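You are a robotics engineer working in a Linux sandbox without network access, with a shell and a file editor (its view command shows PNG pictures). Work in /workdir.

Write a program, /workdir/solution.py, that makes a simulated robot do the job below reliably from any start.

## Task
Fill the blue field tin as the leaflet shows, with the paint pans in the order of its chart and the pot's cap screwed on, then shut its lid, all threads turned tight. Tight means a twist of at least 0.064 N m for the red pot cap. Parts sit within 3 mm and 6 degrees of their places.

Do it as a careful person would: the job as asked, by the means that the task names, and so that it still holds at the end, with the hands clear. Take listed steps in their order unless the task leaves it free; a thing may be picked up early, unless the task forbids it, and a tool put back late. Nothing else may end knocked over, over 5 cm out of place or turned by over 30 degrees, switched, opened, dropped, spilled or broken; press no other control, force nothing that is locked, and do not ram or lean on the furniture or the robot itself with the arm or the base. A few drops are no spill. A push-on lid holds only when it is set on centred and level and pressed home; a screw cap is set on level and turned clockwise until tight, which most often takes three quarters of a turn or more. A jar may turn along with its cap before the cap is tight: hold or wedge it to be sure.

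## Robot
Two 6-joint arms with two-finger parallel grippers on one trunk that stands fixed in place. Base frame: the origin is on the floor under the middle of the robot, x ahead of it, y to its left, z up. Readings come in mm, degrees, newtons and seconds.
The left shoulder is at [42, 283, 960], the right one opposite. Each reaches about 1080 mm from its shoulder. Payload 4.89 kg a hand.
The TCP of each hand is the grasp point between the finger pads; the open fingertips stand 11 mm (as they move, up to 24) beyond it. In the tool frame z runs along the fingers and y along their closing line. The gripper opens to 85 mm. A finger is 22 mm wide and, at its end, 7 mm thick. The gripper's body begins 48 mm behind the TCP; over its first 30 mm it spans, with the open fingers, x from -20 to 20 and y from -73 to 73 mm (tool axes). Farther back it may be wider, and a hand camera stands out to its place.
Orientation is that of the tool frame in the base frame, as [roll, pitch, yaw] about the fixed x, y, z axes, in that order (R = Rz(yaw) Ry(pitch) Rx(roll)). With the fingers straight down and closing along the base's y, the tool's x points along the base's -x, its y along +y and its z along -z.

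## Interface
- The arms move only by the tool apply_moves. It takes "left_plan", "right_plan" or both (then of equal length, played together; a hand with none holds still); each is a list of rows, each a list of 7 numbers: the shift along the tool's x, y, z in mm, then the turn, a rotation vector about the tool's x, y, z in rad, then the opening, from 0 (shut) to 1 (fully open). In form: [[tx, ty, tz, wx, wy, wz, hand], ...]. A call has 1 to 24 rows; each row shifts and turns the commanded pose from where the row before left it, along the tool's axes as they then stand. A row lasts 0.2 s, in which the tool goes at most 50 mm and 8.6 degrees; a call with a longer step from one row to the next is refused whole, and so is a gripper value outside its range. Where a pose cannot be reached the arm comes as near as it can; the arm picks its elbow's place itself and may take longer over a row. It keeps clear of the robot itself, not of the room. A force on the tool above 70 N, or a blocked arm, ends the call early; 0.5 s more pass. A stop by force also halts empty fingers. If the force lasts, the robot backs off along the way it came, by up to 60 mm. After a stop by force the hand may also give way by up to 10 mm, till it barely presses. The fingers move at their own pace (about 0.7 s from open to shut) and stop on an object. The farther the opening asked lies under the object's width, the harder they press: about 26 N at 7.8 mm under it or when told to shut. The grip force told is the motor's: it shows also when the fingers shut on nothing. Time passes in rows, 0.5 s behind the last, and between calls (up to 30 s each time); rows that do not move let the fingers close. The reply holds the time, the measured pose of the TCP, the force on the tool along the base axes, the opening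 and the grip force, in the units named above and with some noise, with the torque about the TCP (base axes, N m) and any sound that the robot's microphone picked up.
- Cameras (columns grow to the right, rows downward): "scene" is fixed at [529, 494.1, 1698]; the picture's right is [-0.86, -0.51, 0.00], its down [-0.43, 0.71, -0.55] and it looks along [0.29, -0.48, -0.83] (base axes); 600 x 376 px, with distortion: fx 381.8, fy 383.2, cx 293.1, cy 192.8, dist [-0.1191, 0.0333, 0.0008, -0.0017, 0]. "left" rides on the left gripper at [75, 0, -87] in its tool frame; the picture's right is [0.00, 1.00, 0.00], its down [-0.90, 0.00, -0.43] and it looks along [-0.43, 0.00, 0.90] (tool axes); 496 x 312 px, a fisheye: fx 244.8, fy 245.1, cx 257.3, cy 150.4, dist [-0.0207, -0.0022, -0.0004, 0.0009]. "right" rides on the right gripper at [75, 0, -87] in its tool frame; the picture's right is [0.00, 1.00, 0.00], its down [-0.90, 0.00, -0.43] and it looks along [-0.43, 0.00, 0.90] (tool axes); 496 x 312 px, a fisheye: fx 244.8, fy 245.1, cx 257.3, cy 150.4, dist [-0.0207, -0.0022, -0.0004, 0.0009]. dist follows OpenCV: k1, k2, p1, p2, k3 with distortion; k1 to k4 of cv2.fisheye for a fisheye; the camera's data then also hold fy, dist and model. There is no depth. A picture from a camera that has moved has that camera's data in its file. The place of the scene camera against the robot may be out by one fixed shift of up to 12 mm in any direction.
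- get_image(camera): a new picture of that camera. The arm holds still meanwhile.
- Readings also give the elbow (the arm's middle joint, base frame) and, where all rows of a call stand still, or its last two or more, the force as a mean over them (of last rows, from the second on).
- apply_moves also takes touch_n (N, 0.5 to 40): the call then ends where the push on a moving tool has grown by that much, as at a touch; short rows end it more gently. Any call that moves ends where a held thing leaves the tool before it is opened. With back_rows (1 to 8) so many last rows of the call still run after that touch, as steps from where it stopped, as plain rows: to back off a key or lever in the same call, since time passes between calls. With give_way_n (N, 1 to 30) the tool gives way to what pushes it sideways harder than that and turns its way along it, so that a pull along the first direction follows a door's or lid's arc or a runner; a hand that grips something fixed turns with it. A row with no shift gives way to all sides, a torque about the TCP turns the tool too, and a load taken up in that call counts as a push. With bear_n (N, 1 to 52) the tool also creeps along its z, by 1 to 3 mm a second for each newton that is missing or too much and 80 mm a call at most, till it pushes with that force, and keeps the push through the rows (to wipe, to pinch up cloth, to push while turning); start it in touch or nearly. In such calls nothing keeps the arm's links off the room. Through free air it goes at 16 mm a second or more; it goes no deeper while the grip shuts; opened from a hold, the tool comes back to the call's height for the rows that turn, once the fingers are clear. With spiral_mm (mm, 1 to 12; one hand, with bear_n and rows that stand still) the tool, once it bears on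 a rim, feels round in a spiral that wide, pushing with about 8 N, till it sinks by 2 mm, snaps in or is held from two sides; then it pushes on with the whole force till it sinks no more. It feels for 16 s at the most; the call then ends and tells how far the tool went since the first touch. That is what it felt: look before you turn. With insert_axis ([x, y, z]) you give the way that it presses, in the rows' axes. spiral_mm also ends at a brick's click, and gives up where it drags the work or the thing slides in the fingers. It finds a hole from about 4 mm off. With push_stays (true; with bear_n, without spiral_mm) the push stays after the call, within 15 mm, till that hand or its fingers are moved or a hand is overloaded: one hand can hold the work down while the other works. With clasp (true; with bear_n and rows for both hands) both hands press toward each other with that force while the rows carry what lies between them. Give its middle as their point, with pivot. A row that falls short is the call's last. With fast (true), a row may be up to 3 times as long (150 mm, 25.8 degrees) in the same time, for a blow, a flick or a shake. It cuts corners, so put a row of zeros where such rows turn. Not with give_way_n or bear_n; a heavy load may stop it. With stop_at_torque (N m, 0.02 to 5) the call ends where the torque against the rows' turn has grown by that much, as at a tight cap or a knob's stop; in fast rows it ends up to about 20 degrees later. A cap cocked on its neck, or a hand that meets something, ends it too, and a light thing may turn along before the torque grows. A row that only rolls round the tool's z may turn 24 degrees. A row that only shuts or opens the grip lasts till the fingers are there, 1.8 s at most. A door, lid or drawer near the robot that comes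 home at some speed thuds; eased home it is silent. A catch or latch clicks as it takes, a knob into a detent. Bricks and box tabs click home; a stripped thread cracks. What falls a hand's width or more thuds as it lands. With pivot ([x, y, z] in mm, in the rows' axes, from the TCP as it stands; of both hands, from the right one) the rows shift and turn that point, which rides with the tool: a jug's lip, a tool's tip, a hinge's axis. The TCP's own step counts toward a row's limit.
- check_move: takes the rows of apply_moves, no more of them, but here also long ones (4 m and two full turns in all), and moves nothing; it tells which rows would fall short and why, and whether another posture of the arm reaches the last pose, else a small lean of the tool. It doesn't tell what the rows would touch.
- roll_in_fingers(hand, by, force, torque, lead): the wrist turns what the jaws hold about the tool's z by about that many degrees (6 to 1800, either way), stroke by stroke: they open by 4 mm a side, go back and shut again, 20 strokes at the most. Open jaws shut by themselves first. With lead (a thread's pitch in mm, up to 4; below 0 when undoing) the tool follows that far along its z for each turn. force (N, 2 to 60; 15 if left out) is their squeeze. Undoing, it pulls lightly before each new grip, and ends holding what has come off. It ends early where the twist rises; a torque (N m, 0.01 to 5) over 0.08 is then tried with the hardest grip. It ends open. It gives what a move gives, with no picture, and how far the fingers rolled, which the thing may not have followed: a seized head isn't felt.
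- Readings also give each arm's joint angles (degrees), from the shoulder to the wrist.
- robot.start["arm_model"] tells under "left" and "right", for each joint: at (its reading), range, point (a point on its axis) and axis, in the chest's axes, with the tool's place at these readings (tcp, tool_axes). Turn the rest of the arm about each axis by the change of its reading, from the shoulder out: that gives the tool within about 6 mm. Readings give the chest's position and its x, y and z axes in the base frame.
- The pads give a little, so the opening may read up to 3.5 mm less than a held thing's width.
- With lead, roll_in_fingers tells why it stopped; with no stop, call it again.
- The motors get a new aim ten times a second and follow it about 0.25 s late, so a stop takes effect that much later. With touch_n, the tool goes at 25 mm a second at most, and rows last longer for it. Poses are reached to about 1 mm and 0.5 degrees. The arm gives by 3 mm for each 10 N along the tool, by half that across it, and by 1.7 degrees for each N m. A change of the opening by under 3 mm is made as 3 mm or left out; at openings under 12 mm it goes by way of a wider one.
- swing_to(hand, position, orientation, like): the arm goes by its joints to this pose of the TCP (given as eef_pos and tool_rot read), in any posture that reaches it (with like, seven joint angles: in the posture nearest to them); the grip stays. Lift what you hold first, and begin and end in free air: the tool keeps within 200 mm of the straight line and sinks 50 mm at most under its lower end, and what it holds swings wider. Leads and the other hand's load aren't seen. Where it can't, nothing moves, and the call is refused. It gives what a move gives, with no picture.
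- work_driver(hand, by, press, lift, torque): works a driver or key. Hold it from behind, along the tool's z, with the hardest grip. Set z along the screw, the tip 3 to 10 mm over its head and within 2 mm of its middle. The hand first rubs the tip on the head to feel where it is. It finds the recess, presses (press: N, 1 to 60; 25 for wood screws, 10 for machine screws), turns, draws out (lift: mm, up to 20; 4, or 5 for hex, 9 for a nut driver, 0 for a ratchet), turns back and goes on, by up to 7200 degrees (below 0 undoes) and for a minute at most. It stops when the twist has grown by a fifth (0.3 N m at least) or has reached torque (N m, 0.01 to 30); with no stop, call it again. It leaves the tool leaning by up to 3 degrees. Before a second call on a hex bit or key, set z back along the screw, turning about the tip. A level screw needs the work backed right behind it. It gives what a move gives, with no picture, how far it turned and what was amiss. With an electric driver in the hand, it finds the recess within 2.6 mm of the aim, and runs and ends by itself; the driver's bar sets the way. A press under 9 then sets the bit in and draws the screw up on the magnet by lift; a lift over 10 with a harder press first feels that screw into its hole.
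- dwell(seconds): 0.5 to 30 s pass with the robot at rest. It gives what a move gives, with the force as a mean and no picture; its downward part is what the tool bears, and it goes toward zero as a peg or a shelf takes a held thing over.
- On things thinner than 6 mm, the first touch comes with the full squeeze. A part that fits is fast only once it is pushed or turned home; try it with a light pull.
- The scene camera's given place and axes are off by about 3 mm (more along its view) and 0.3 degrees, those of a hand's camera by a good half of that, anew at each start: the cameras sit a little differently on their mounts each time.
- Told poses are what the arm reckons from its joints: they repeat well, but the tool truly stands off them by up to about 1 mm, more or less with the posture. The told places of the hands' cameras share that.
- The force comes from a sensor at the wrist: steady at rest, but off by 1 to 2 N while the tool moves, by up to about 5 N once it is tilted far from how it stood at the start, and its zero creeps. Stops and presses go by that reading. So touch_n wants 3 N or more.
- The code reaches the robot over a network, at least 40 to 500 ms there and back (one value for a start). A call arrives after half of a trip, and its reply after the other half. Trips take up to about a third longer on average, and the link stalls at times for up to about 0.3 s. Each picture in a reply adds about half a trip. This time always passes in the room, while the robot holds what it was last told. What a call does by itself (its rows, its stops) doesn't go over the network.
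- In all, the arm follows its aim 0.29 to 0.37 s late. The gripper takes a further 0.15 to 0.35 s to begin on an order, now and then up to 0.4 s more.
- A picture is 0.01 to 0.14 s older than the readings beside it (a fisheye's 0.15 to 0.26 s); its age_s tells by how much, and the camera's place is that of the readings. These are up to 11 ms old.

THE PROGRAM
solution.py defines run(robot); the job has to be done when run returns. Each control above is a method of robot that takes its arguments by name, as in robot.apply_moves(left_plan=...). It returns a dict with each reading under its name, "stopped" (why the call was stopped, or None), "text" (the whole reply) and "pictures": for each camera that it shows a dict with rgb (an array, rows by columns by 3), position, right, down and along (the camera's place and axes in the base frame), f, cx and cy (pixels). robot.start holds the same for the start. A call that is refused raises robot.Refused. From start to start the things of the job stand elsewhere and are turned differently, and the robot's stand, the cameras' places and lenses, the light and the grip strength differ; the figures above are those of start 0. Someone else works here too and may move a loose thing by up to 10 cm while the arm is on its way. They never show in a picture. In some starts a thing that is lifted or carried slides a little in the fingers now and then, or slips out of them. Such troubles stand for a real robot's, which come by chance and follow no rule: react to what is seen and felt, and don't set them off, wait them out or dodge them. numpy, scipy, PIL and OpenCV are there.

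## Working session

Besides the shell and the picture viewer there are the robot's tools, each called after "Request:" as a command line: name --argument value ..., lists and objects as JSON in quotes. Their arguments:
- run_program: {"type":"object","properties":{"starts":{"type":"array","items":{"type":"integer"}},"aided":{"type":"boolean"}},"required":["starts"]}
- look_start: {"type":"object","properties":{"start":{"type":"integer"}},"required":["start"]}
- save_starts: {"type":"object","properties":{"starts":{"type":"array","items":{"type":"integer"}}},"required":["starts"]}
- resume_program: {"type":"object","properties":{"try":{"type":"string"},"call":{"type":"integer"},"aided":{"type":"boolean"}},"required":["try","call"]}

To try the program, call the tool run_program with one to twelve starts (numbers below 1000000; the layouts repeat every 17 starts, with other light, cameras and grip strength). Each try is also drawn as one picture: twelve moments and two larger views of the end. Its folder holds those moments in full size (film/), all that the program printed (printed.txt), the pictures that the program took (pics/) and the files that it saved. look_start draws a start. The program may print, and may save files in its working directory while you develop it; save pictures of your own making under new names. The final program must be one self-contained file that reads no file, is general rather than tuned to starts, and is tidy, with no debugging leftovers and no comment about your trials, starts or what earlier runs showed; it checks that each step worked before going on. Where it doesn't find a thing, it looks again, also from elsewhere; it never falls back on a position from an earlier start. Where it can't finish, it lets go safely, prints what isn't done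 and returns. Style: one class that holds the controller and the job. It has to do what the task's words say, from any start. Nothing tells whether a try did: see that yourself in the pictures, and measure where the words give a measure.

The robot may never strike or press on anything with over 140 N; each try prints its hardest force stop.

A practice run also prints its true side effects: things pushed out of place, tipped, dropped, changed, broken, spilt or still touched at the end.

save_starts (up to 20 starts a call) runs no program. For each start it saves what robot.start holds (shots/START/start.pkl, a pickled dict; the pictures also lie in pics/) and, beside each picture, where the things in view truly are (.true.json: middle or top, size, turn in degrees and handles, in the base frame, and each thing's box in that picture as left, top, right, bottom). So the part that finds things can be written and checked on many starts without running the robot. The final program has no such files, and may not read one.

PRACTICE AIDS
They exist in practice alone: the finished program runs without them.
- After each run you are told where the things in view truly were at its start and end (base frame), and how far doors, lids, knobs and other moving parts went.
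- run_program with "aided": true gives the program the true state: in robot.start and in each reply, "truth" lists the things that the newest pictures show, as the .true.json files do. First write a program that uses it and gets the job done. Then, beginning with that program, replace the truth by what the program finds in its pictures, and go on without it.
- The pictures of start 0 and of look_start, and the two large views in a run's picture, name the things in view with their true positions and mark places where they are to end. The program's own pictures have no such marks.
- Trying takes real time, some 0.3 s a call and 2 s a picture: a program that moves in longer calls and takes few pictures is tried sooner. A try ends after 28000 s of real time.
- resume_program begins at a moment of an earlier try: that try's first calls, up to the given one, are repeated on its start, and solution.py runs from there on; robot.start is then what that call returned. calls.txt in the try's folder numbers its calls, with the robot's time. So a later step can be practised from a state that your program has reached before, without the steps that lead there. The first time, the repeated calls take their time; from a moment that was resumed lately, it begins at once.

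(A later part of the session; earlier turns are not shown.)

View /workdir/my/a.png

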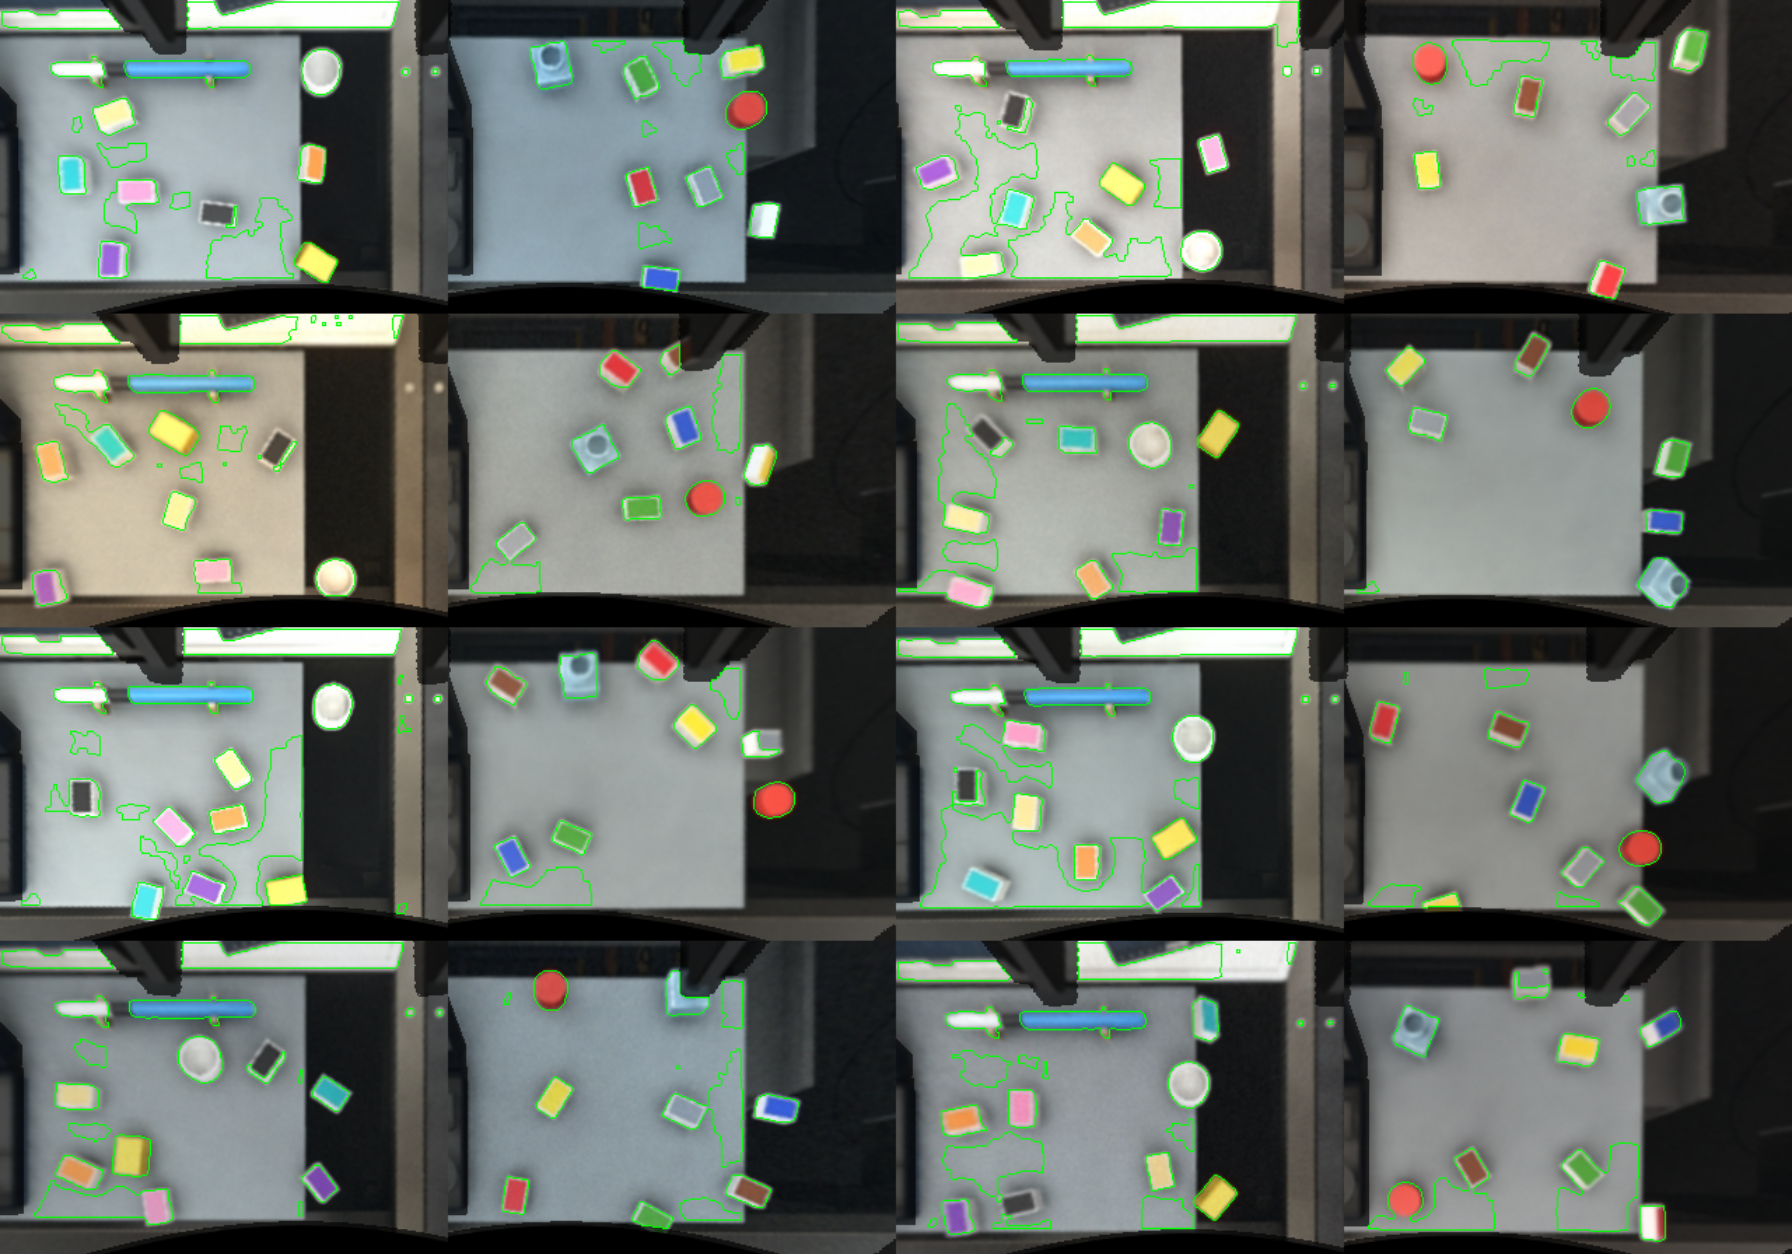

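```bash
cd /workdir; ls; ls src my runs | head -120; cat src/core.py
```

```text
my
pics
runs
shots
solution.py
src
start0
my:
a.png
b.png
cal.pkl
cal1.py
cal2.py
d1.py
explore1.py
explore2.py
explore3.py
explore4.py
explore5.py
explore6.py
explore7.py
leaf.py
lib.py
m0.png
m1.png
m1.py
m2.py
mont.py
s0.png
t.py
tinmean.npy
top0.png
tr.py
v.py

runs:
002_start2
003_start0
004_start14
005_start14
006_start14
007_start0
007_start16
007_start7
008_start14
009_start14
010_start14
011_start14
012_start14
013_start17
013_start20
013_start21
013_start23
013_start24
013_start25
013_start27
013_start32
013_start33

src:
core.py
dev0.py
job0.py
import itertools
from types import SimpleNamespace

import cv2
import numpy as np
from scipy import ndimage
from scipy.optimize import linear_sum_assignment
from scipy.spatial.transform import Rotation

X, Y, Z = np.eye(3)


def turn(axis, degrees):
    return Rotation.from_rotvec(np.radians(degrees) * np.asarray(axis, float)).as_matrix()


def pose(position=(0, 0, 0), rotation=np.eye(3)):
    T = np.eye(4)
    T[:3, :3], T[:3, 3] = rotation, position
    return T


def inverse(T):
    return pose(-T[:3, 3] @ T[:3, :3], T[:3, :3].T)


def apply(T, points):
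    return np.asarray(points, float) @ T[:3, :3].T + T[:3, 3]


def shifted(T, shift):
    return pose(T[:3, 3] + shift, T[:3, :3])


def unit(v):
    return v / (np.linalg.norm(v, axis=-1, keepdims=True) + 1e-12)


def twist(d):
    """The pose made of a shift (mm) and a rotation vector (degrees)."""
    return pose(d[:3], turn(d[3:], 1))


def untwist(T):
    return np.r_[T[:3, 3], Rotation.from_matrix(T[:3, :3]).as_rotvec(degrees=True)]


def yaw_of(T):
    return np.degrees(np.arctan2(T[1, 0] - T[0, 1], T[0, 0] + T[1, 1]))


def tilt_of(T):
    return np.degrees(np.arccos(np.clip(T[2, 2], -1, 1)))


def rectangle(a, b, x=0, y=0):
    return np.array([[a, b], [-a, b], [-a, -b], [a, -b]], float) + [x, y]


def circle(r):
    t = np.radians(np.arange(0, 360, 10))
    return r * np.c_[np.cos(t), np.sin(t)]


def edge_rows(point, tangent, outward, face, other_face, colour):
    columns = [point, tangent, outward, face, other_face, colour]
    return np.hstack([np.broadcast_to(c, (len(point), np.shape(c)[-1])) for c in columns])


def loop(polygon, z, step, margin):
    points, tangents = [], []
    for a, b in zip(polygon, np.roll(polygon, -1, 0)):
        length = np.linalg.norm(b - a)
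        n = max(1, int((length - 2 * margin) / step))
        for k in range(n):
            points.append([*((a + b) / 2 + unit(b - a) * step * (k - (n - 1) / 2)), z])
            tangents.append([*unit(b - a), 0])
    return np.array(points), np.array(tangents), np.cross(tangents, Z)


def patch(polygon, z, colour, step=2.0, margin=1.0):
    return edge_rows(*loop(polygon, z, step, margin), Z, 0 * Z, colour)


def solid(polygon, z0, z1, colour, step=2.0, margin=1.0):
    rows = []
    for z, face in ((z0, -Z), (z1, Z)):
        point, tangent, out = loop(polygon, z, step, margin)
        rows.append(edge_rows(point, tangent, out + face, face, out, colour))
    sides = np.cross(unit(np.c_[np.roll(polygon, -1, 0) - polygon, np.zeros(len(polygon))]), Z)
    before = np.roll(sides, 1, 0)
    for z in np.arange(z0 + margin + step / 2, z1 - margin, step):
        rows.append(edge_rows(np.c_[polygon, np.full(len(polygon), z)], Z, sides + before, sides, before, colour))
    return np.vstack(rows)


def hollow(polygon, z0, z1, colour, step=2.0, margin=1.0):
    point, tangent, out = loop(polygon, z0, step, margin)
    return np.vstack([edge_rows(point, tangent, out, -out, 0 * Z, colour),
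                      edge_rows(point + (z1 - z0) * Z, tangent, out, out, 0 * Z, colour)])


def placed(T, edges):
    moved = edges.copy()
    moved[:, :15] = (edges[:, :15].reshape(-1, 3) @ T[:3, :3].T).reshape(-1, 15)
    moved[:, :3] += T[:3, 3]
    return moved


WHITE = np.array([0, 0, 0, 1.0])
BRIGHT = np.array([1, 1, 1, 0]) / 3
YELLOW = np.array([0.5, 0.5, -1, 0])
RED = np.array([1, -0.5, -0.5, 0])
BLUE = np.array([-1, 0, 1.0, 0])


def project(view, points):
    c = apply(inverse(view.camera), points)
    r = np.hypot(c[..., 0], c[..., 1]) + 1e-9
    t = np.arctan2(r, c[..., 2])
    bent = t * (1 + np.polyval([*view.dist[::-1], 0], t * t))
    return c[..., :2] * (bent / r)[..., None] * view.focal + view.centre


def sample(image, pixels):
    pixels = np.asarray(pixels, np.float32)
    return cv2.remap(image, pixels[..., 0], pixels[..., 1], cv2.INTER_LINEAR)


def hidden(points, eye, boxes, margin=1.0):
    """Tells for each point whether one of the boxes lies between it and the eye."""
    behind = np.zeros(points.shape[:-1], bool)
    for b in boxes:
        axes = b[3:12].reshape(3, 3).T
        start, way = (eye - b[:3]) @ axes, (points - eye) @ axes + 1e-9
        t0, t1 = (-b[12:] - margin - start) / way, (b[12:] + margin - start) / way
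        behind |= np.minimum(t0, t1).max(-1) < np.minimum(np.maximum(t0, t1).min(-1), 1)
    return behind


def in_sight(view, points, blocks=()):
    pixels = project(view, points)
    return (sample(view.mask, np.atleast_3d(pixels.T).T).reshape(points.shape[:-1]) > 0.99) & ~hidden(
        points, view.camera[:3, 3], blocks)


def match(view, edges, reach, blocks=()):
    """Looks across each visible edge point for the expected colour step, about `reach` pixels to each side."""
    point, tangent, outward, face, other = (edges[:, k:k + 3] for k in range(0, 15, 3))
    sight = view.camera[:3, 3] - point
    seen = (((face * sight).sum(1) > 0) != ((other * sight).sum(1) > 0)) & in_sight(view, point, blocks)
    if not seen.any():
        return np.zeros((0, 3)), np.zeros((0, 3)), np.zeros(0), np.zeros(0)
    point, sight = point[seen], sight[seen]
    normal = unit(np.cross(tangent[seen], sight))
    normal *= np.sign((normal * outward[seen]).sum(1))[:, None]
    pixel = np.linalg.norm(sight, axis=1) / view.focal[0]
    n = int(np.ceil(4 * reach)) + 2
    steps = np.arange(-n, n + 1) / 2
    ends = project(view, np.stack([point, point + normal * pixel[:, None]], 1))
    line = ends[:, :1] + steps[:, None] * (ends[:, 1:] - ends[:, :1])
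    profile = (sample(view.image, line) * edges[seen, None, 15:]).sum(2)
    fall = profile[:, :-2] - profile[:, 2:]
    inner = fall[:, 1:-1]
    peak = (inner > fall[:, :-2]) & (inner >= fall[:, 2:])
    rating = np.sqrt(np.maximum(inner, 0)) * peak * np.exp(-0.5 * (steps[2:-2] / reach) ** 2)
    k = rating.argmax(1)
    a, b, c = (fall[np.arange(len(k)), k + j] for j in range(3))
    offset = steps[2:-2][k] + 0.25 * np.clip((a - c) / np.minimum(a - 2 * b + c, -1e-6), -1, 1)
    trust = np.clip((b - 2.5) / 6, 0, 1) * (rating.max(1) > 0)
    return point, normal / pixel[:, None], offset, trust


def fit(edges, start, views, spread, reaches=(4, 3, 2, 1.5, 1, 1), blocks=(), axes=None):
    """Fits an edge model to pictures. `spread` tells how far each of the six coordinates may stray from `start`,
    along the given axes (the base's if none). The support is the share of the edges that is truly there."""
    frame = pose(start[:3, 3], np.eye(3) if axes is None else axes)
    T, local, stiff = frame, inverse(frame) @ start, 1 / np.square(spread)
    for reach in reaches:
        model = placed(T @ local, edges)
        point, normal, offset, trust = map(np.concatenate, zip(*(match(v, model, reach, blocks) for v in views)))
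        if len(point) < 12:
            return SimpleNamespace(pose=start, support=0.0, evidence=-np.inf)
        point, normal = (point - T[:3, 3]) @ frame[:3, :3], normal @ frame[:3, :3]
        J = np.c_[normal, np.radians(np.cross(point, normal))]
        away = inverse(frame) @ T
        d = robust_step(J, offset, trust, reach, stiff, untwist(away))
        T = frame @ pose(away[:3, 3] + d[:3], turn(d[3:], 1) @ away[:3, :3])
    good = trust * np.exp(-0.5 * ((offset - J @ d) / 0.8) ** 2)
    return SimpleNamespace(pose=T @ local, support=good.mean(), evidence=(good - 0.45).sum())


def box(x0, x1, y0, y1, z0, z1, T=np.eye(4)):
    low, high = np.array([x0, y0, z0], float), np.array([x1, y1, z1], float)
    return np.r_[apply(T, (low + high) / 2), T[:3, :3].T.ravel(), np.abs(high - low) / 2]


def moved_boxes(T, boxes):
    boxes = np.array(boxes, float).reshape(-1, 15)
    boxes[:, :12] = (boxes[:, :12].reshape(-1, 3) @ T[:3, :3].T).reshape(-1, 12)
    boxes[:, :3] += T[:3, 3]
    return boxes


def fingertip(width):
    return np.sqrt(57.15 ** 2 - ((width - 10) / 2) ** 2) - 32.7


def gripper_boxes(width):
    a, t = width / 2, fingertip(width)
    boxes = []
    for s in (1, -1):
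        boxes += [box(-11, 11, s * a, s * (a + 7.3), t - 37.5, t),
                  box(-8, 8, s * (a + 7), s * (a + 13.5), t - 37.5, t - 6),
                  box(-15, 15, s * a, s * (a + 24), t - 56, t - 33),
                  box(-15, 15, s * a, s * (a + 34), t - 60, t - 41)]
    return np.array(boxes + [box(-20, 20, -a - 40, a + 40, -60, t - 55), box(-20, 20, -73, 73, -85, -55),
                             box(-38, 38, -38, 38, -150, -70), box(-57, -30, -18, 18, -122, -82),
                             box(30, 99, -20, 20, -120, -78), box(-48, 48, -48, 48, -300, -140)])


def masked(view, boxes, mask, grow=2):
    mask = mask.copy()
    signs = np.array([s for s in itertools.product((-1, 0, 1), repeat=3)])
    for b in boxes:
        outline = project(view, b[:3] + (signs * b[12:]) @ b[3:12].reshape(3, 3))
        hull = cv2.convexHull(np.round(outline).astype(np.int32))
        cv2.fillConvexPoly(mask, hull, 0)
        cv2.polylines(mask, [hull], True, 0, 2 * grow + 1)
    return mask


def camera_pose(picture):
    axes = np.array([picture["right"], picture["down"], picture["along"]]).T
    return pose(picture["position"], Rotation.from_matrix(axes).as_matrix())


def make_view(picture, tool, width, error=np.eye(4)):
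    rgb = np.asarray(picture["rgb"])
    told = camera_pose(picture)
    smooth = cv2.GaussianBlur(rgb.astype(np.float32), (0, 0), 0.6)
    view = SimpleNamespace(
        rgb=rgb, image=np.dstack([smooth, smooth.min(2)]), told=told, camera=told, tool=tool,
        dist=np.array(picture["dist"]), focal=np.array([picture["f"], picture["fy"]]),
        centre=np.array([picture["cx"], picture["cy"]]))
    view.camera = tool @ error @ inverse(tool) @ told
    rows, columns = np.indices(rgb.shape[:2])
    view.frame = (np.hypot(columns - view.centre[0], rows - view.centre[1]) < view.focal[0]).astype(np.float32)
    view.frame[:3] = view.frame[-3:] = view.frame[:, :3] = view.frame[:, -3:] = 0
    view.mask = masked(view, moved_boxes(tool, gripper_boxes(width)[:8]), view.frame)
    return view


def gap(A, B):
    """A lower bound of the distance between two sets of boxes; below 0 where they overlap."""
    d = B[None, :, :3] - A[:, None, :3]
    Ra, Rb = A[:, 3:12].reshape(-1, 3, 3), B[:, 3:12].reshape(-1, 3, 3)
    C = np.abs(np.einsum("aik,bjk->abij", Ra, Rb))
    along_a = np.abs(np.einsum("aik,abk->abi", Ra, d)) - A[:, None, 12:] - np.einsum("abij,bj->abi", C, B[:, 12:])
    along_b = np.abs(np.einsum("bjk,abk->abj", Rb, d)) - B[None, :, 12:] - np.einsum("abij,ai->abj", C, A[:, 12:])
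    return np.maximum(along_a.max(2), along_b.max(2)).min()


DOWN = np.diag([-1.0, 1.0, -1.0])


def downward(position, yaw=0.0):
    return pose(position, turn(Z, yaw) @ DOWN)


def lean_and_yaw(T):
    z = T[:3, 2]
    lean = unit(np.cross(-Z, z)) * np.degrees(np.arccos(np.clip(-z[2], -1, 1)))
    return lean, yaw_of(turn(lean, -1) @ T[:3, :3] @ DOWN)


def between(A, B, step, degrees=8.0):
    (lean_a, yaw_a), (lean_b, yaw_b) = lean_and_yaw(A), lean_and_yaw(B)
    angle = np.linalg.norm(lean_b - lean_a) + abs(yaw_b - yaw_a)
    n = max(1, int(np.ceil(max(np.linalg.norm(B[:3, 3] - A[:3, 3]) / step, angle / degrees))))
    return [pose(A[:3, 3] + s * (B[:3, 3] - A[:3, 3]),
                 turn(lean_a + s * (lean_b - lean_a), 1) @ turn(Z, yaw_a + s * (yaw_b - yaw_a)) @ DOWN)
            for s in np.arange(1, n + 1) / n]


FLOOR, CELL_TOP, WALL_TOP = 4.0, 8.0, 13.5
HINGE = np.array([62.5, 0, 14.0])
LID_OPEN = 118.0


def lid_pose(degrees):
    return pose(HINGE, turn(Y, degrees))


SWATCHES = [(x, 12.25 + 22.6 * (2.5 - k), 19.75) for x in (-93.9, -39.6) for k in range(6)]


def tin_edges():
    outside = solid(rectangle(61.3, 116.2), 0.8, WALL_TOP, -WHITE, 5, 8)
    chart = np.vstack([patch(rectangle(16.1, 9.5, x, y), z, -WHITE, 9, 1) for x, y, z in SWATCHES])
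    chart[:, 9:12] *= -1
    return np.vstack([hollow(rectangle(58.4, 113.5), FLOOR, WALL_TOP, WHITE, 5, 8), outside[outside[:, 0] < 60],
                      placed(lid_pose(LID_OPEN), chart)])


TIN_EDGES = tin_edges()


def grid(T, xs, ys, z):
    x, y = np.meshgrid(xs, ys, indexing="ij")
    return apply(T, np.stack([x, y, np.full(x.shape, z)], -1))


def seen_at(view, points, blocks=()):
    """The picture's colours at a grid of points, and which of the points are in sight."""
    return sample(view.image, project(view, points)), in_sight(view, points, blocks)


def find_tin(view, height):
    eye = view.camera[:3, 3]
    xs, ys = eye[0] + np.arange(-100, 500, 2.0), eye[1] + np.arange(-450, 450, 2.0)
    image, valid = seen_at(view, grid(np.eye(4), xs, ys, height))
    white = ndimage.gaussian_filter(image[..., 3], 1) * valid
    best = SimpleNamespace(pose=None, support=0.0)
    for level in np.percentile(white[valid], 98) * np.array([0.5, 0.6, 0.7, 0.8, 0.9]):
        labels, count = ndimage.label(ndimage.binary_opening(white > level))
        for k in np.flatnonzero(np.bincount(labels.ravel())[1:] > 1500) + 1:
            (i, j), (a, b), angle = cv2.minAreaRect(np.argwhere(labels == k).astype(np.float32))
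            if a > b:
                a, b, angle = b, a, angle + 90
            scale = 113 / b
            if not (0.7 < scale < 1.4 and 45 < a * scale < 70):
                continue
            middle = eye + scale * (np.array([xs[0] + 2 * i, ys[0] + 2 * j, height]) - eye)
            start = pose(middle - FLOOR * Z, turn(Z, (angle + 90) % 180 - 90))
            found = fit(TIN_EDGES, start, [view], [20, 20, 30, 0.01, 0.01, 10], (5, 4, 3, 2, 1.5, 1, 1))
            best = max(best, found, key=lambda f: f.support)
    return best


def calibrate(views, tin, height_known):
    """Finds the tin's pose and how the hand camera truly sits, from several views by that camera."""
    x = np.zeros(10)
    stiff = 1 / np.square([9, 9, 0.01 if height_known else 9, 3, 2, 2, 3 if height_known else 0.01, 0.2, 0.2, 0.2])
    for reach in (5, 4, 3, 2, 1.5, 1, 1, None):
        T, error = shifted(tin, x[:3]) @ pose(rotation=turn(Z, x[3])), twist(x[4:])
        for view in views:
            view.camera = view.tool @ error @ inverse(view.tool) @ view.told
        if reach is None:
            return T, error, float(np.mean(trust * np.exp(-0.5 * (offset / 0.7) ** 2)))
        found = []
        for view in views:
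            point, normal, offset, trust = match(view, placed(T, TIN_EDGES), reach)
            in_tool = normal @ view.tool[:3, :3]
            found.append((np.c_[normal, np.radians(np.cross(point - T[:3, 3], normal)[:, 2]), -in_tool,
                                -np.radians(np.cross(apply(inverse(view.tool), point), in_tool))], offset, trust))
        J, offset, trust = (np.concatenate(c) for c in zip(*found))
        x = x + robust_step(J, offset, trust, reach, stiff, x)


def robust_step(J, offset, trust, reach, stiff, away):
    d = np.zeros(len(stiff))
    for scale in (2 * reach, reach, 0.6 * reach):
        w = trust / (1 + ((offset - J @ d) / scale) ** 2) ** 2 / reach ** 2
        d = np.linalg.solve((J.T * w) @ J + np.diag(stiff), J.T @ (w * offset) - stiff * away)
    return d


def lid_boxes(T):
    return [box(-124, -1, -116.5, 116.5, 19.5, 22.5, T), box(-124, -1, 113, 116.5, 0, 22.5, T),
            box(-124, -1, -116.5, -113, 0, 22.5, T), box(-127, -120, -116.5, 116.5, -4, 22.5, T),
            box(-4.5, 1.5, -116.5, 116.5, -1.5, 22.5, T)]


def brush_edges():
    along_x = pose([0, 0, 5.5], turn(Y, 90))
    rows = []
    for z0, z1, colour in ((-20, 80, BLUE), (-76, -40, WHITE)):
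        barrel = solid(circle(5.5), z0, z1, colour, 5, 0)
        rows.append(barrel[barrel[:, 5] > 0.5])
    for z, way, colour in ((-20, -1, BLUE), (-40, 1, WHITE)):
        point, tangent, out = loop(circle(5.5), z, 2, 0)
        rows.append(edge_rows(point, tangent, way * Z, out, 0 * Z, colour))
    return placed(along_x, np.vstack(rows))


def kind(size, turns, *edges, height=None):
    return SimpleNamespace(size=np.array(size, float), turns=turns, edges=np.vstack(edges), wall=height or size[2])


KINDS = {
    "pan": kind((30, 19, 13), 2, patch(rectangle(13.75, 8.25), 12.5, -WHITE), solid(rectangle(15.1, 9.6), 0.8, 13, WHITE)),
    "sponge": kind((32, 22, 16), 2, solid(rectangle(16.1, 11.1), 0.8, 15.3, YELLOW, 2, 2)),
    "dish": kind((36, 36, 14), 0, solid(circle(18.1), 0.8, 14, WHITE), patch(circle(15.3), 14, -WHITE)),
    "pot": kind((32, 32, 24), 4, solid(rectangle(16.1, 16.1), 0.6, 15.6, BLUE, 2, 2), patch(circle(8.75), 24, -BRIGHT), height=16),
    "cap": kind((28, 28, 12), 0, solid(circle(14), 0.3, 11.7, RED)),
    "brush": kind((170, 11, 11), 1, brush_edges()),
}


def mat_colour(view, T, half, blocks):
    image, valid = seen_at(view, grid(T, np.linspace(-half[0], half[0], 30), np.linspace(-half[1], half[1], 90), 0), blocks)
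    return np.median(image[valid], axis=0)[:3] if valid.sum() > 40 else None


def tint(ratio):
    return np.linalg.norm(ratio - ratio.mean(-1, keepdims=True), axis=-1)


def find_mat(views, tin, blocks):
    xs, ys = np.arange(-250, 350, 2.0), np.arange(-600, 600, 2.0)
    points = grid(tin, xs, ys, 0)
    votes = np.zeros(points.shape[:2])
    for view in views:
        image, valid = seen_at(view, points, blocks)
        ratio = cv2.blur(image[..., :3], (3, 3)) / view.mat
        like = (tint(ratio) < 0.09) & (np.abs(ratio.mean(2) - 1) < 0.33)
        votes += valid * (like - 0.5) / np.square(points - view.camera[:3, 3]).sum(2) ** 2
    labels, _ = ndimage.label(ndimage.binary_opening(votes > 0, np.ones((9, 9))))
    beside = np.unique(labels[np.abs(xs) < 50][:, np.abs(ys) < 200])
    cells = np.argwhere(np.isin(labels, beside[beside > 0]))
    (i, j), (a, b), angle = cv2.minAreaRect(cells.astype(np.float32))
    if a > b:
        a, b, angle = b, a, angle + 90
    return tin @ pose([xs[0] + 2 * i, ys[0] + 2 * j, 0], turn(Z, (angle + 90) % 180 - 90)), np.array([a + 1, b + 1])


def blobs(view, points, valid):
    """Where something stands out from the mat and from the dark table: brighter, or coloured."""
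    ratio = sample(view.image, project(view, points))[..., :3] / view.mat
    light = ratio.mean(2)
    bright = (light > 1.02) & (cv2.morphologyEx(light, cv2.MORPH_TOPHAT, np.ones((41, 41))) > 0.16)
    coloured = (tint(ratio) > 0.13) & (ratio.max(2) > 0.55)
    found = ndimage.binary_fill_holes(ndimage.binary_closing((bright | coloured) & valid, np.ones((3, 3))))
    return ndimage.binary_opening(found, np.ones((3, 3)))
```

```bash
cd /workdir; cat src/job0.py; cat src/dev0.py; cat my/t.py; cat my/d1.py; cat my/tr.py
```

```text
HANDS = {"left": 1, "right": -1}


class Packer:
    def __init__(self, robot):
        self.robot = robot
        self.arms = {}
        for name, side in HANDS.items():
            shoulder = np.add(robot.start["chest position"], robot.start["arm_model"][name]["point"][0])
            self.arms[name] = SimpleNamespace(name=name, side=side, shoulder=shoulder, opening=85.0,
                                              error=np.eye(4), tin=None)
        self.read(robot.start)
        for arm in self.arms.values():
            arm.aim = arm.tool
            arm.mount = inverse(arm.tool) @ camera_pose(robot.start["pictures"][arm.name])

    def read(self, reply):
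        self.reply = reply
        for name, arm in self.arms.items():
            rotation = Rotation.from_euler("xyz", reply[name + "_tool_rot"], degrees=True).as_matrix()
            arm.tool, arm.width = pose(reply[name + "_eef_pos"], rotation), reply[name + "_grip_width"]

    def move(self, arm, *path, step=45.0, rest=0, **options):
        poses = [arm.aim]
        for target in path:
            poses += between(poses[-1], target, step)
        poses += [poses[-1]] * rest
        steps = [untwist(inverse(a) @ b) for a, b in zip(poses, poses[1:])]
        rows = [[*map(float, d[:3]), *map(float, np.radians(d[3:])), float(arm.opening) / 85] for d in steps]
        for k in range(0, len(rows), 24):
            self.read(self.robot.apply_moves(**{arm.name + "_plan": rows[k:k + 24]}, **options))
            if self.reply["stopped"] or "out of reach" in self.reply["text"]:
                arm.aim = arm.tool
                return False
        arm.aim = poses[-1]
        return True

    def look(self, arm):
        picture = self.robot.get_image(camera=arm.name)["pictures"][arm.name]
        arm.tool = camera_pose(picture) @ inverse(arm.mount)
        return make_view(picture, arm.tool, arm.width, arm.error)

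    def reaches(self, arm, T):
        z = T[:3, 2]
        wrist = T[:3, 3] - 242 * z - arm.shoulder
        heading = np.arctan2(wrist[1], wrist[0]) + arm.side * np.arcsin(min(1, 133.9 / np.hypot(*wrist[:2])))
        across = np.array([-np.sin(heading), np.cos(heading), 0])
        link = wrist - 99.7 * unit(np.cross(z, across))
        yaw = lean_and_yaw(T)[1]
        return (np.linalg.norm(np.cross(link, across)) < 808 and abs(yaw) < 170
                and abs(yaw - np.degrees(heading)) < 160)

    def in_reach(self, arm, T):
        for _ in range(40):
            if not self.reaches(arm, T):
                T = shifted(T, 8 * unit((arm.shoulder - T[:3, 3]) * [1, 1, 0]))
        return T

    def look_from(self, arm, T, opening=85.0):
        arm.opening = opening
        self.move(arm, self.in_reach(arm, T), rest=3)
        return self.look(arm)

    def start(self):
        for arm in self.arms.values():
            self.move(arm, downward([460, 420 * arm.side, 1040]))
        arm = self.arms["left"]
        tin, support = find_tin(self.look_from(arm, downward([640, 60, 1080])), 760)
        print("tin", untwist(tin), support)
        for arm in self.arms.values():
            views = [self.look_from(arm, tin @ downward([-20, 20 * arm.side, 180]))]
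            for yaw in (0, 85, -85):
                views.append(self.look_from(arm, tin @ downward([-20, 10 * arm.side, 75], yaw), 38))
            tin, error, support = calibrate(views, tin, False)
            print(arm.name, untwist(tin), untwist(error), support)
            spot = tin @ downward([-27, 0.8, FLOOR + fingertip(38)])
            self.move(arm, shifted(spot, 40 * Z), shifted(spot, 12 * Z), rest=2)
            touched = not self.move(arm, shifted(spot, -10 * Z), step=1.5, touch_n=4)
            tin[2, 3] = arm.tool[2, 3] - fingertip(arm.width) - FLOOR
            print(touched, arm.tool[:3, 3], arm.width, self.reply[arm.name + "_contact_force"])
            self.move(arm, shifted(spot, 150 * Z))
            arm.tin, arm.error, support = calibrate(views, tin, True)
            print(arm.name, untwist(arm.tin), untwist(arm.error), support)
            self.tag = "survey"
            for y in (205, 365):
                self.look_from(arm, arm.tin @ downward([45, y * arm.side, 175]))
            self.tag = "tin"
            self.move(arm, arm.tin @ downward([-90, 330 * arm.side, 230]))


import pickle, time
np.set_printoptions(precision=2, suppress=True, linewidth=200)
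class Spy:
    def __init__(s, r): s.r = r; s.start = r.start; s.Refused = r.Refused; s.log = []; s.job = None
    def __getattr__(s, n): return getattr(s.r, n)
    def get_image(s, camera):
        r = s.r.get_image(camera=camera)
        s.log.append(dict(pic=r['pictures'][camera], h=camera, w=s.job.arms[camera].width, truth=r.get('truth'), tag=s.job.tag))
        return r
def run(robot):
    t = time.time(); spy = Spy(robot); job = spy.job = Packer(spy); job.tag = 'tin'
    try: job.start()
    finally:
        pickle.dump(dict(log=spy.log, truth=robot.start.get('truth'), arms={k: vars(a) for k, a in job.arms.items()}), open('data.pkl', 'wb'))
        print('real', time.time() - t)
import sys,pickle,json; sys.path.insert(0,'src')
from core import *
def V(run,n,mount=np.eye(4),w=None):
    d=pickle.load(open(f'{run}/{n}.pkl','rb'))
    p=d["pic"]; told=pose(p["position"],np.array([p["right"],p["down"],p["along"]]).T)
    return make_view(p,told@inverse(NOM),w or d.get("w",36),mount)
def overlay(v,edges,k=3,mask=None,win=None,reach=1.5):
    im=cv2.resize(v.rgb[:,:,::-1],None,fx=k,fy=k,interpolation=cv2.INTER_CUBIC)
    m=match(v,edges,reach,mask or ())
    if len(m[0]):
        for p,o,t in zip(project(v,m[0]),m[2],m[3]):
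            c=(0,255,0) if t>.5 and abs(o)<.8 else (0,0,255) if t>.5 else (255,0,255)
            cv2.circle(im,tuple(np.round(((p+.5)*k-.5)*4).astype(int)),4,c,-1,shift=2)
    if win is not None:
        u=project(v,win[0]); r=win[1]; im=np.pad(im,((r*k,r*k),(r*k,r*k),(0,0)))
        u=np.clip(u,0,[495,311]); a,b=int(u[0]*k),int(u[1]*k); im=im[b:b+2*r*k,a:a+2*r*k]
    return im
def tile(ims,n):
    ims=list(ims)
    while len(ims)%n: ims.append(np.zeros_like(ims[0]))
    return np.vstack([np.hstack(ims[i:i+n]) for i in range(0,len(ims),n)])
np.set_printoptions(precision=2,suppress=True,linewidth=200)
NOM=pose([75,0,-87],turn(Y,-25.5)@turn(Z,90))
CAL=pickle.load(open('my/cal.pkl','rb'))
TINE=np.vstack([hollow(rectangle(58.4,113.5),4,13.4,WHITE,5,8),(lambda o:o[o[:,0]<60])(solid(rectangle(61.3,116.2),0.8,13.4,-WHITE,5,8))])
def rect(v,T,xr,yr,z,res):
    x,y=np.meshgrid(np.arange(xr[1],xr[0],-res),np.arange(yr[1],yr[0],-res),indexing='ij')
    u=project(v,apply(T,np.stack([x,y,0*x+z],-1))).astype(np.float32)
    return cv2.remap(v.rgb.astype(np.float32),u[...,0],u[...,1],cv2.INTER_CUBIC),sample(v.mask,u)
def ticks(im,xr,yr,res,step=10):
    im=np.ascontiguousarray(np.clip(im,0,255).astype(np.uint8)[:,:,::-1])
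    for y in range(-500,500,step):
        for x in range(-500,500,step):
            u,v=int(round((yr[1]-y)/res)),int(round((xr[1]-x)/res))
            if 0<=u<im.shape[1] and 0<=v<im.shape[0]:
                im[max(v-1,0):v+2,u]=im[v,max(u-1,0):u+2]=(0,0,255)
                if v<step/res: cv2.putText(im,str(y),(u-10,12),0,.4,(0,200,255),1)
                if u<step/res: cv2.putText(im,str(x),(2,v+4),0,.4,(0,200,255),1)
    return im
def bundle(edges_of,x,sd,items,reaches=(3,2,1.5,1,1,1),show=False):
    """items: list of (view, mask); edges_of(x,i) gives world edges for item i"""
    x0=np.array(x,float); x=x0.copy(); sd=np.array(sd,float)
    for reach in reaches:
        Js,os,ts=[],[],[]
        for i,(v,m) in enumerate(items):
            E=edges_of(x,i); r=match(v,E,reach,v.mask if m is None else m)
            if r is None: continue
            p,n,o,t=r; idx=np.array([np.argmin(np.abs(E[:,:3]-a).sum(1)) for a in p])
            J=np.stack([(n*(edges_of(x+1e-4*e,i)[idx,:3]-p)).sum(1)/1e-4 for e in np.eye(len(x))],1)
            Js.append(J); os.append(o); ts.append(t)
        J,o,t=np.vstack(Js),np.concatenate(os),np.concatenate(ts); d=0*x
        for _ in range(4):
            w=t/(1+((o-J@d)/reach)**2)**2; H=(J.T*w)@J+np.diag(1/sd**2); d=np.linalg.solve(H,J.T@(w*o)-(x-x0)/sd**2)
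        x=x+d
        if show: print(reach,x,np.median(np.abs(o-J@d)))
    return x,np.sqrt(np.diag(np.linalg.inv(H))),np.median(np.abs(o-J@d))
def tin_views():
    views=[]
    for key,(T,M) in CAL.items():
        h='left' if key.endswith('left') else 'right'; run=key[:-len(h)]
        names=[f'tin{k}' for k in (0,1,2,3,4,5,6,7,8,9,10,11,12,13)] if '004' in key else [f'{h}_tin{k}' for k in range(3)]
        for n in names:
            v=V(run,n,M,85 if '004' in key else None); T2,s=fit(TINE,T,[v],[.3,.1,.01,.01,.01,.1],(1,1)); views.append((v,T2))
    return views

def load(run):
    D=pickle.load(open(run+'/data.pkl','rb')); out=[]; T={}
    for l in D['log']:
        a=D['arms'][l['h']]; v=make_view(l['pic'],camera_pose(l['pic'])@inverse(a['mount']),l['w'],a['error']); v.h=l['h']; v.tag=l['tag']; v.truth=l['truth']; v.log=l; out.append(v)
        for t in l['truth'] or []: T[t['name']]=t
    for t in D['truth'] or []: T.setdefault(t['name'],t)
    return out,D['arms'],T
import sys,glob,time; sys.path.insert(0,'my')
from t import *
ims=[]
for run in sorted(glob.glob('runs/013_*')):
    if '25' in run: continue
    vs,arms,T=load(run); tin=arms['left']['tin']
    blocks=[box(-64,64,-118,118,0,14,tin)]+lid_boxes(tin@lid_pose(118))
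    for v in vs: v.mat=mat_colour(v,tin,(55,200),blocks)
    t=time.time(); M,half=find_mat(vs[:2],tin,blocks); a=untwist(inverse(tin)@M)[[0,1,5]],half
    M,half=find_mat([v for v in vs if v.tag=='survey'],tin,blocks); print(run,a,untwist(inverse(tin)@M)[[0,1,5]],half,round(time.time()-t,1))
    for v in [v for v in vs if v.tag=='survey'][1:3]:
        v.mat=mat_colour(v,M,half,blocks); sg=1 if v.h=='left' else -1
        P=grid(M,np.arange(140,-140,-1.25),sg*np.arange(100,500,1.25),8); im,valid=seen_at(v,P,blocks); f=blobs(v,P,valid)
        im=im[...,2::-1].astype(np.uint8).copy(); im[~valid]//=3; im[f&~ndimage.binary_erosion(f)]=(0,255,0); ims.append(im)
cv2.imwrite('my/a.png',cv2.resize(tile(ims,4),None,fx=1.4,fy=1.4))
import json,sys
for s in map(int,sys.argv[1:]):
    T={}
    for c in ['scene','left','right']:
        for t in json.load(open(f'shots/{s}/pics/000_{c}.true.json'))['things']:
            T[t['name']]=t
    print('== start',s)
    for n,t in T.items():
        print('  %-22s'%n, t.get('centre'), t['size'], 'yaw',t['yaw'],'tilt',t['tilt'], t['foot_top_z'], {k:v for k,v in t.items() if k not in ('name','centre','size','yaw','tilt','foot_top_z','box')} or '')
```

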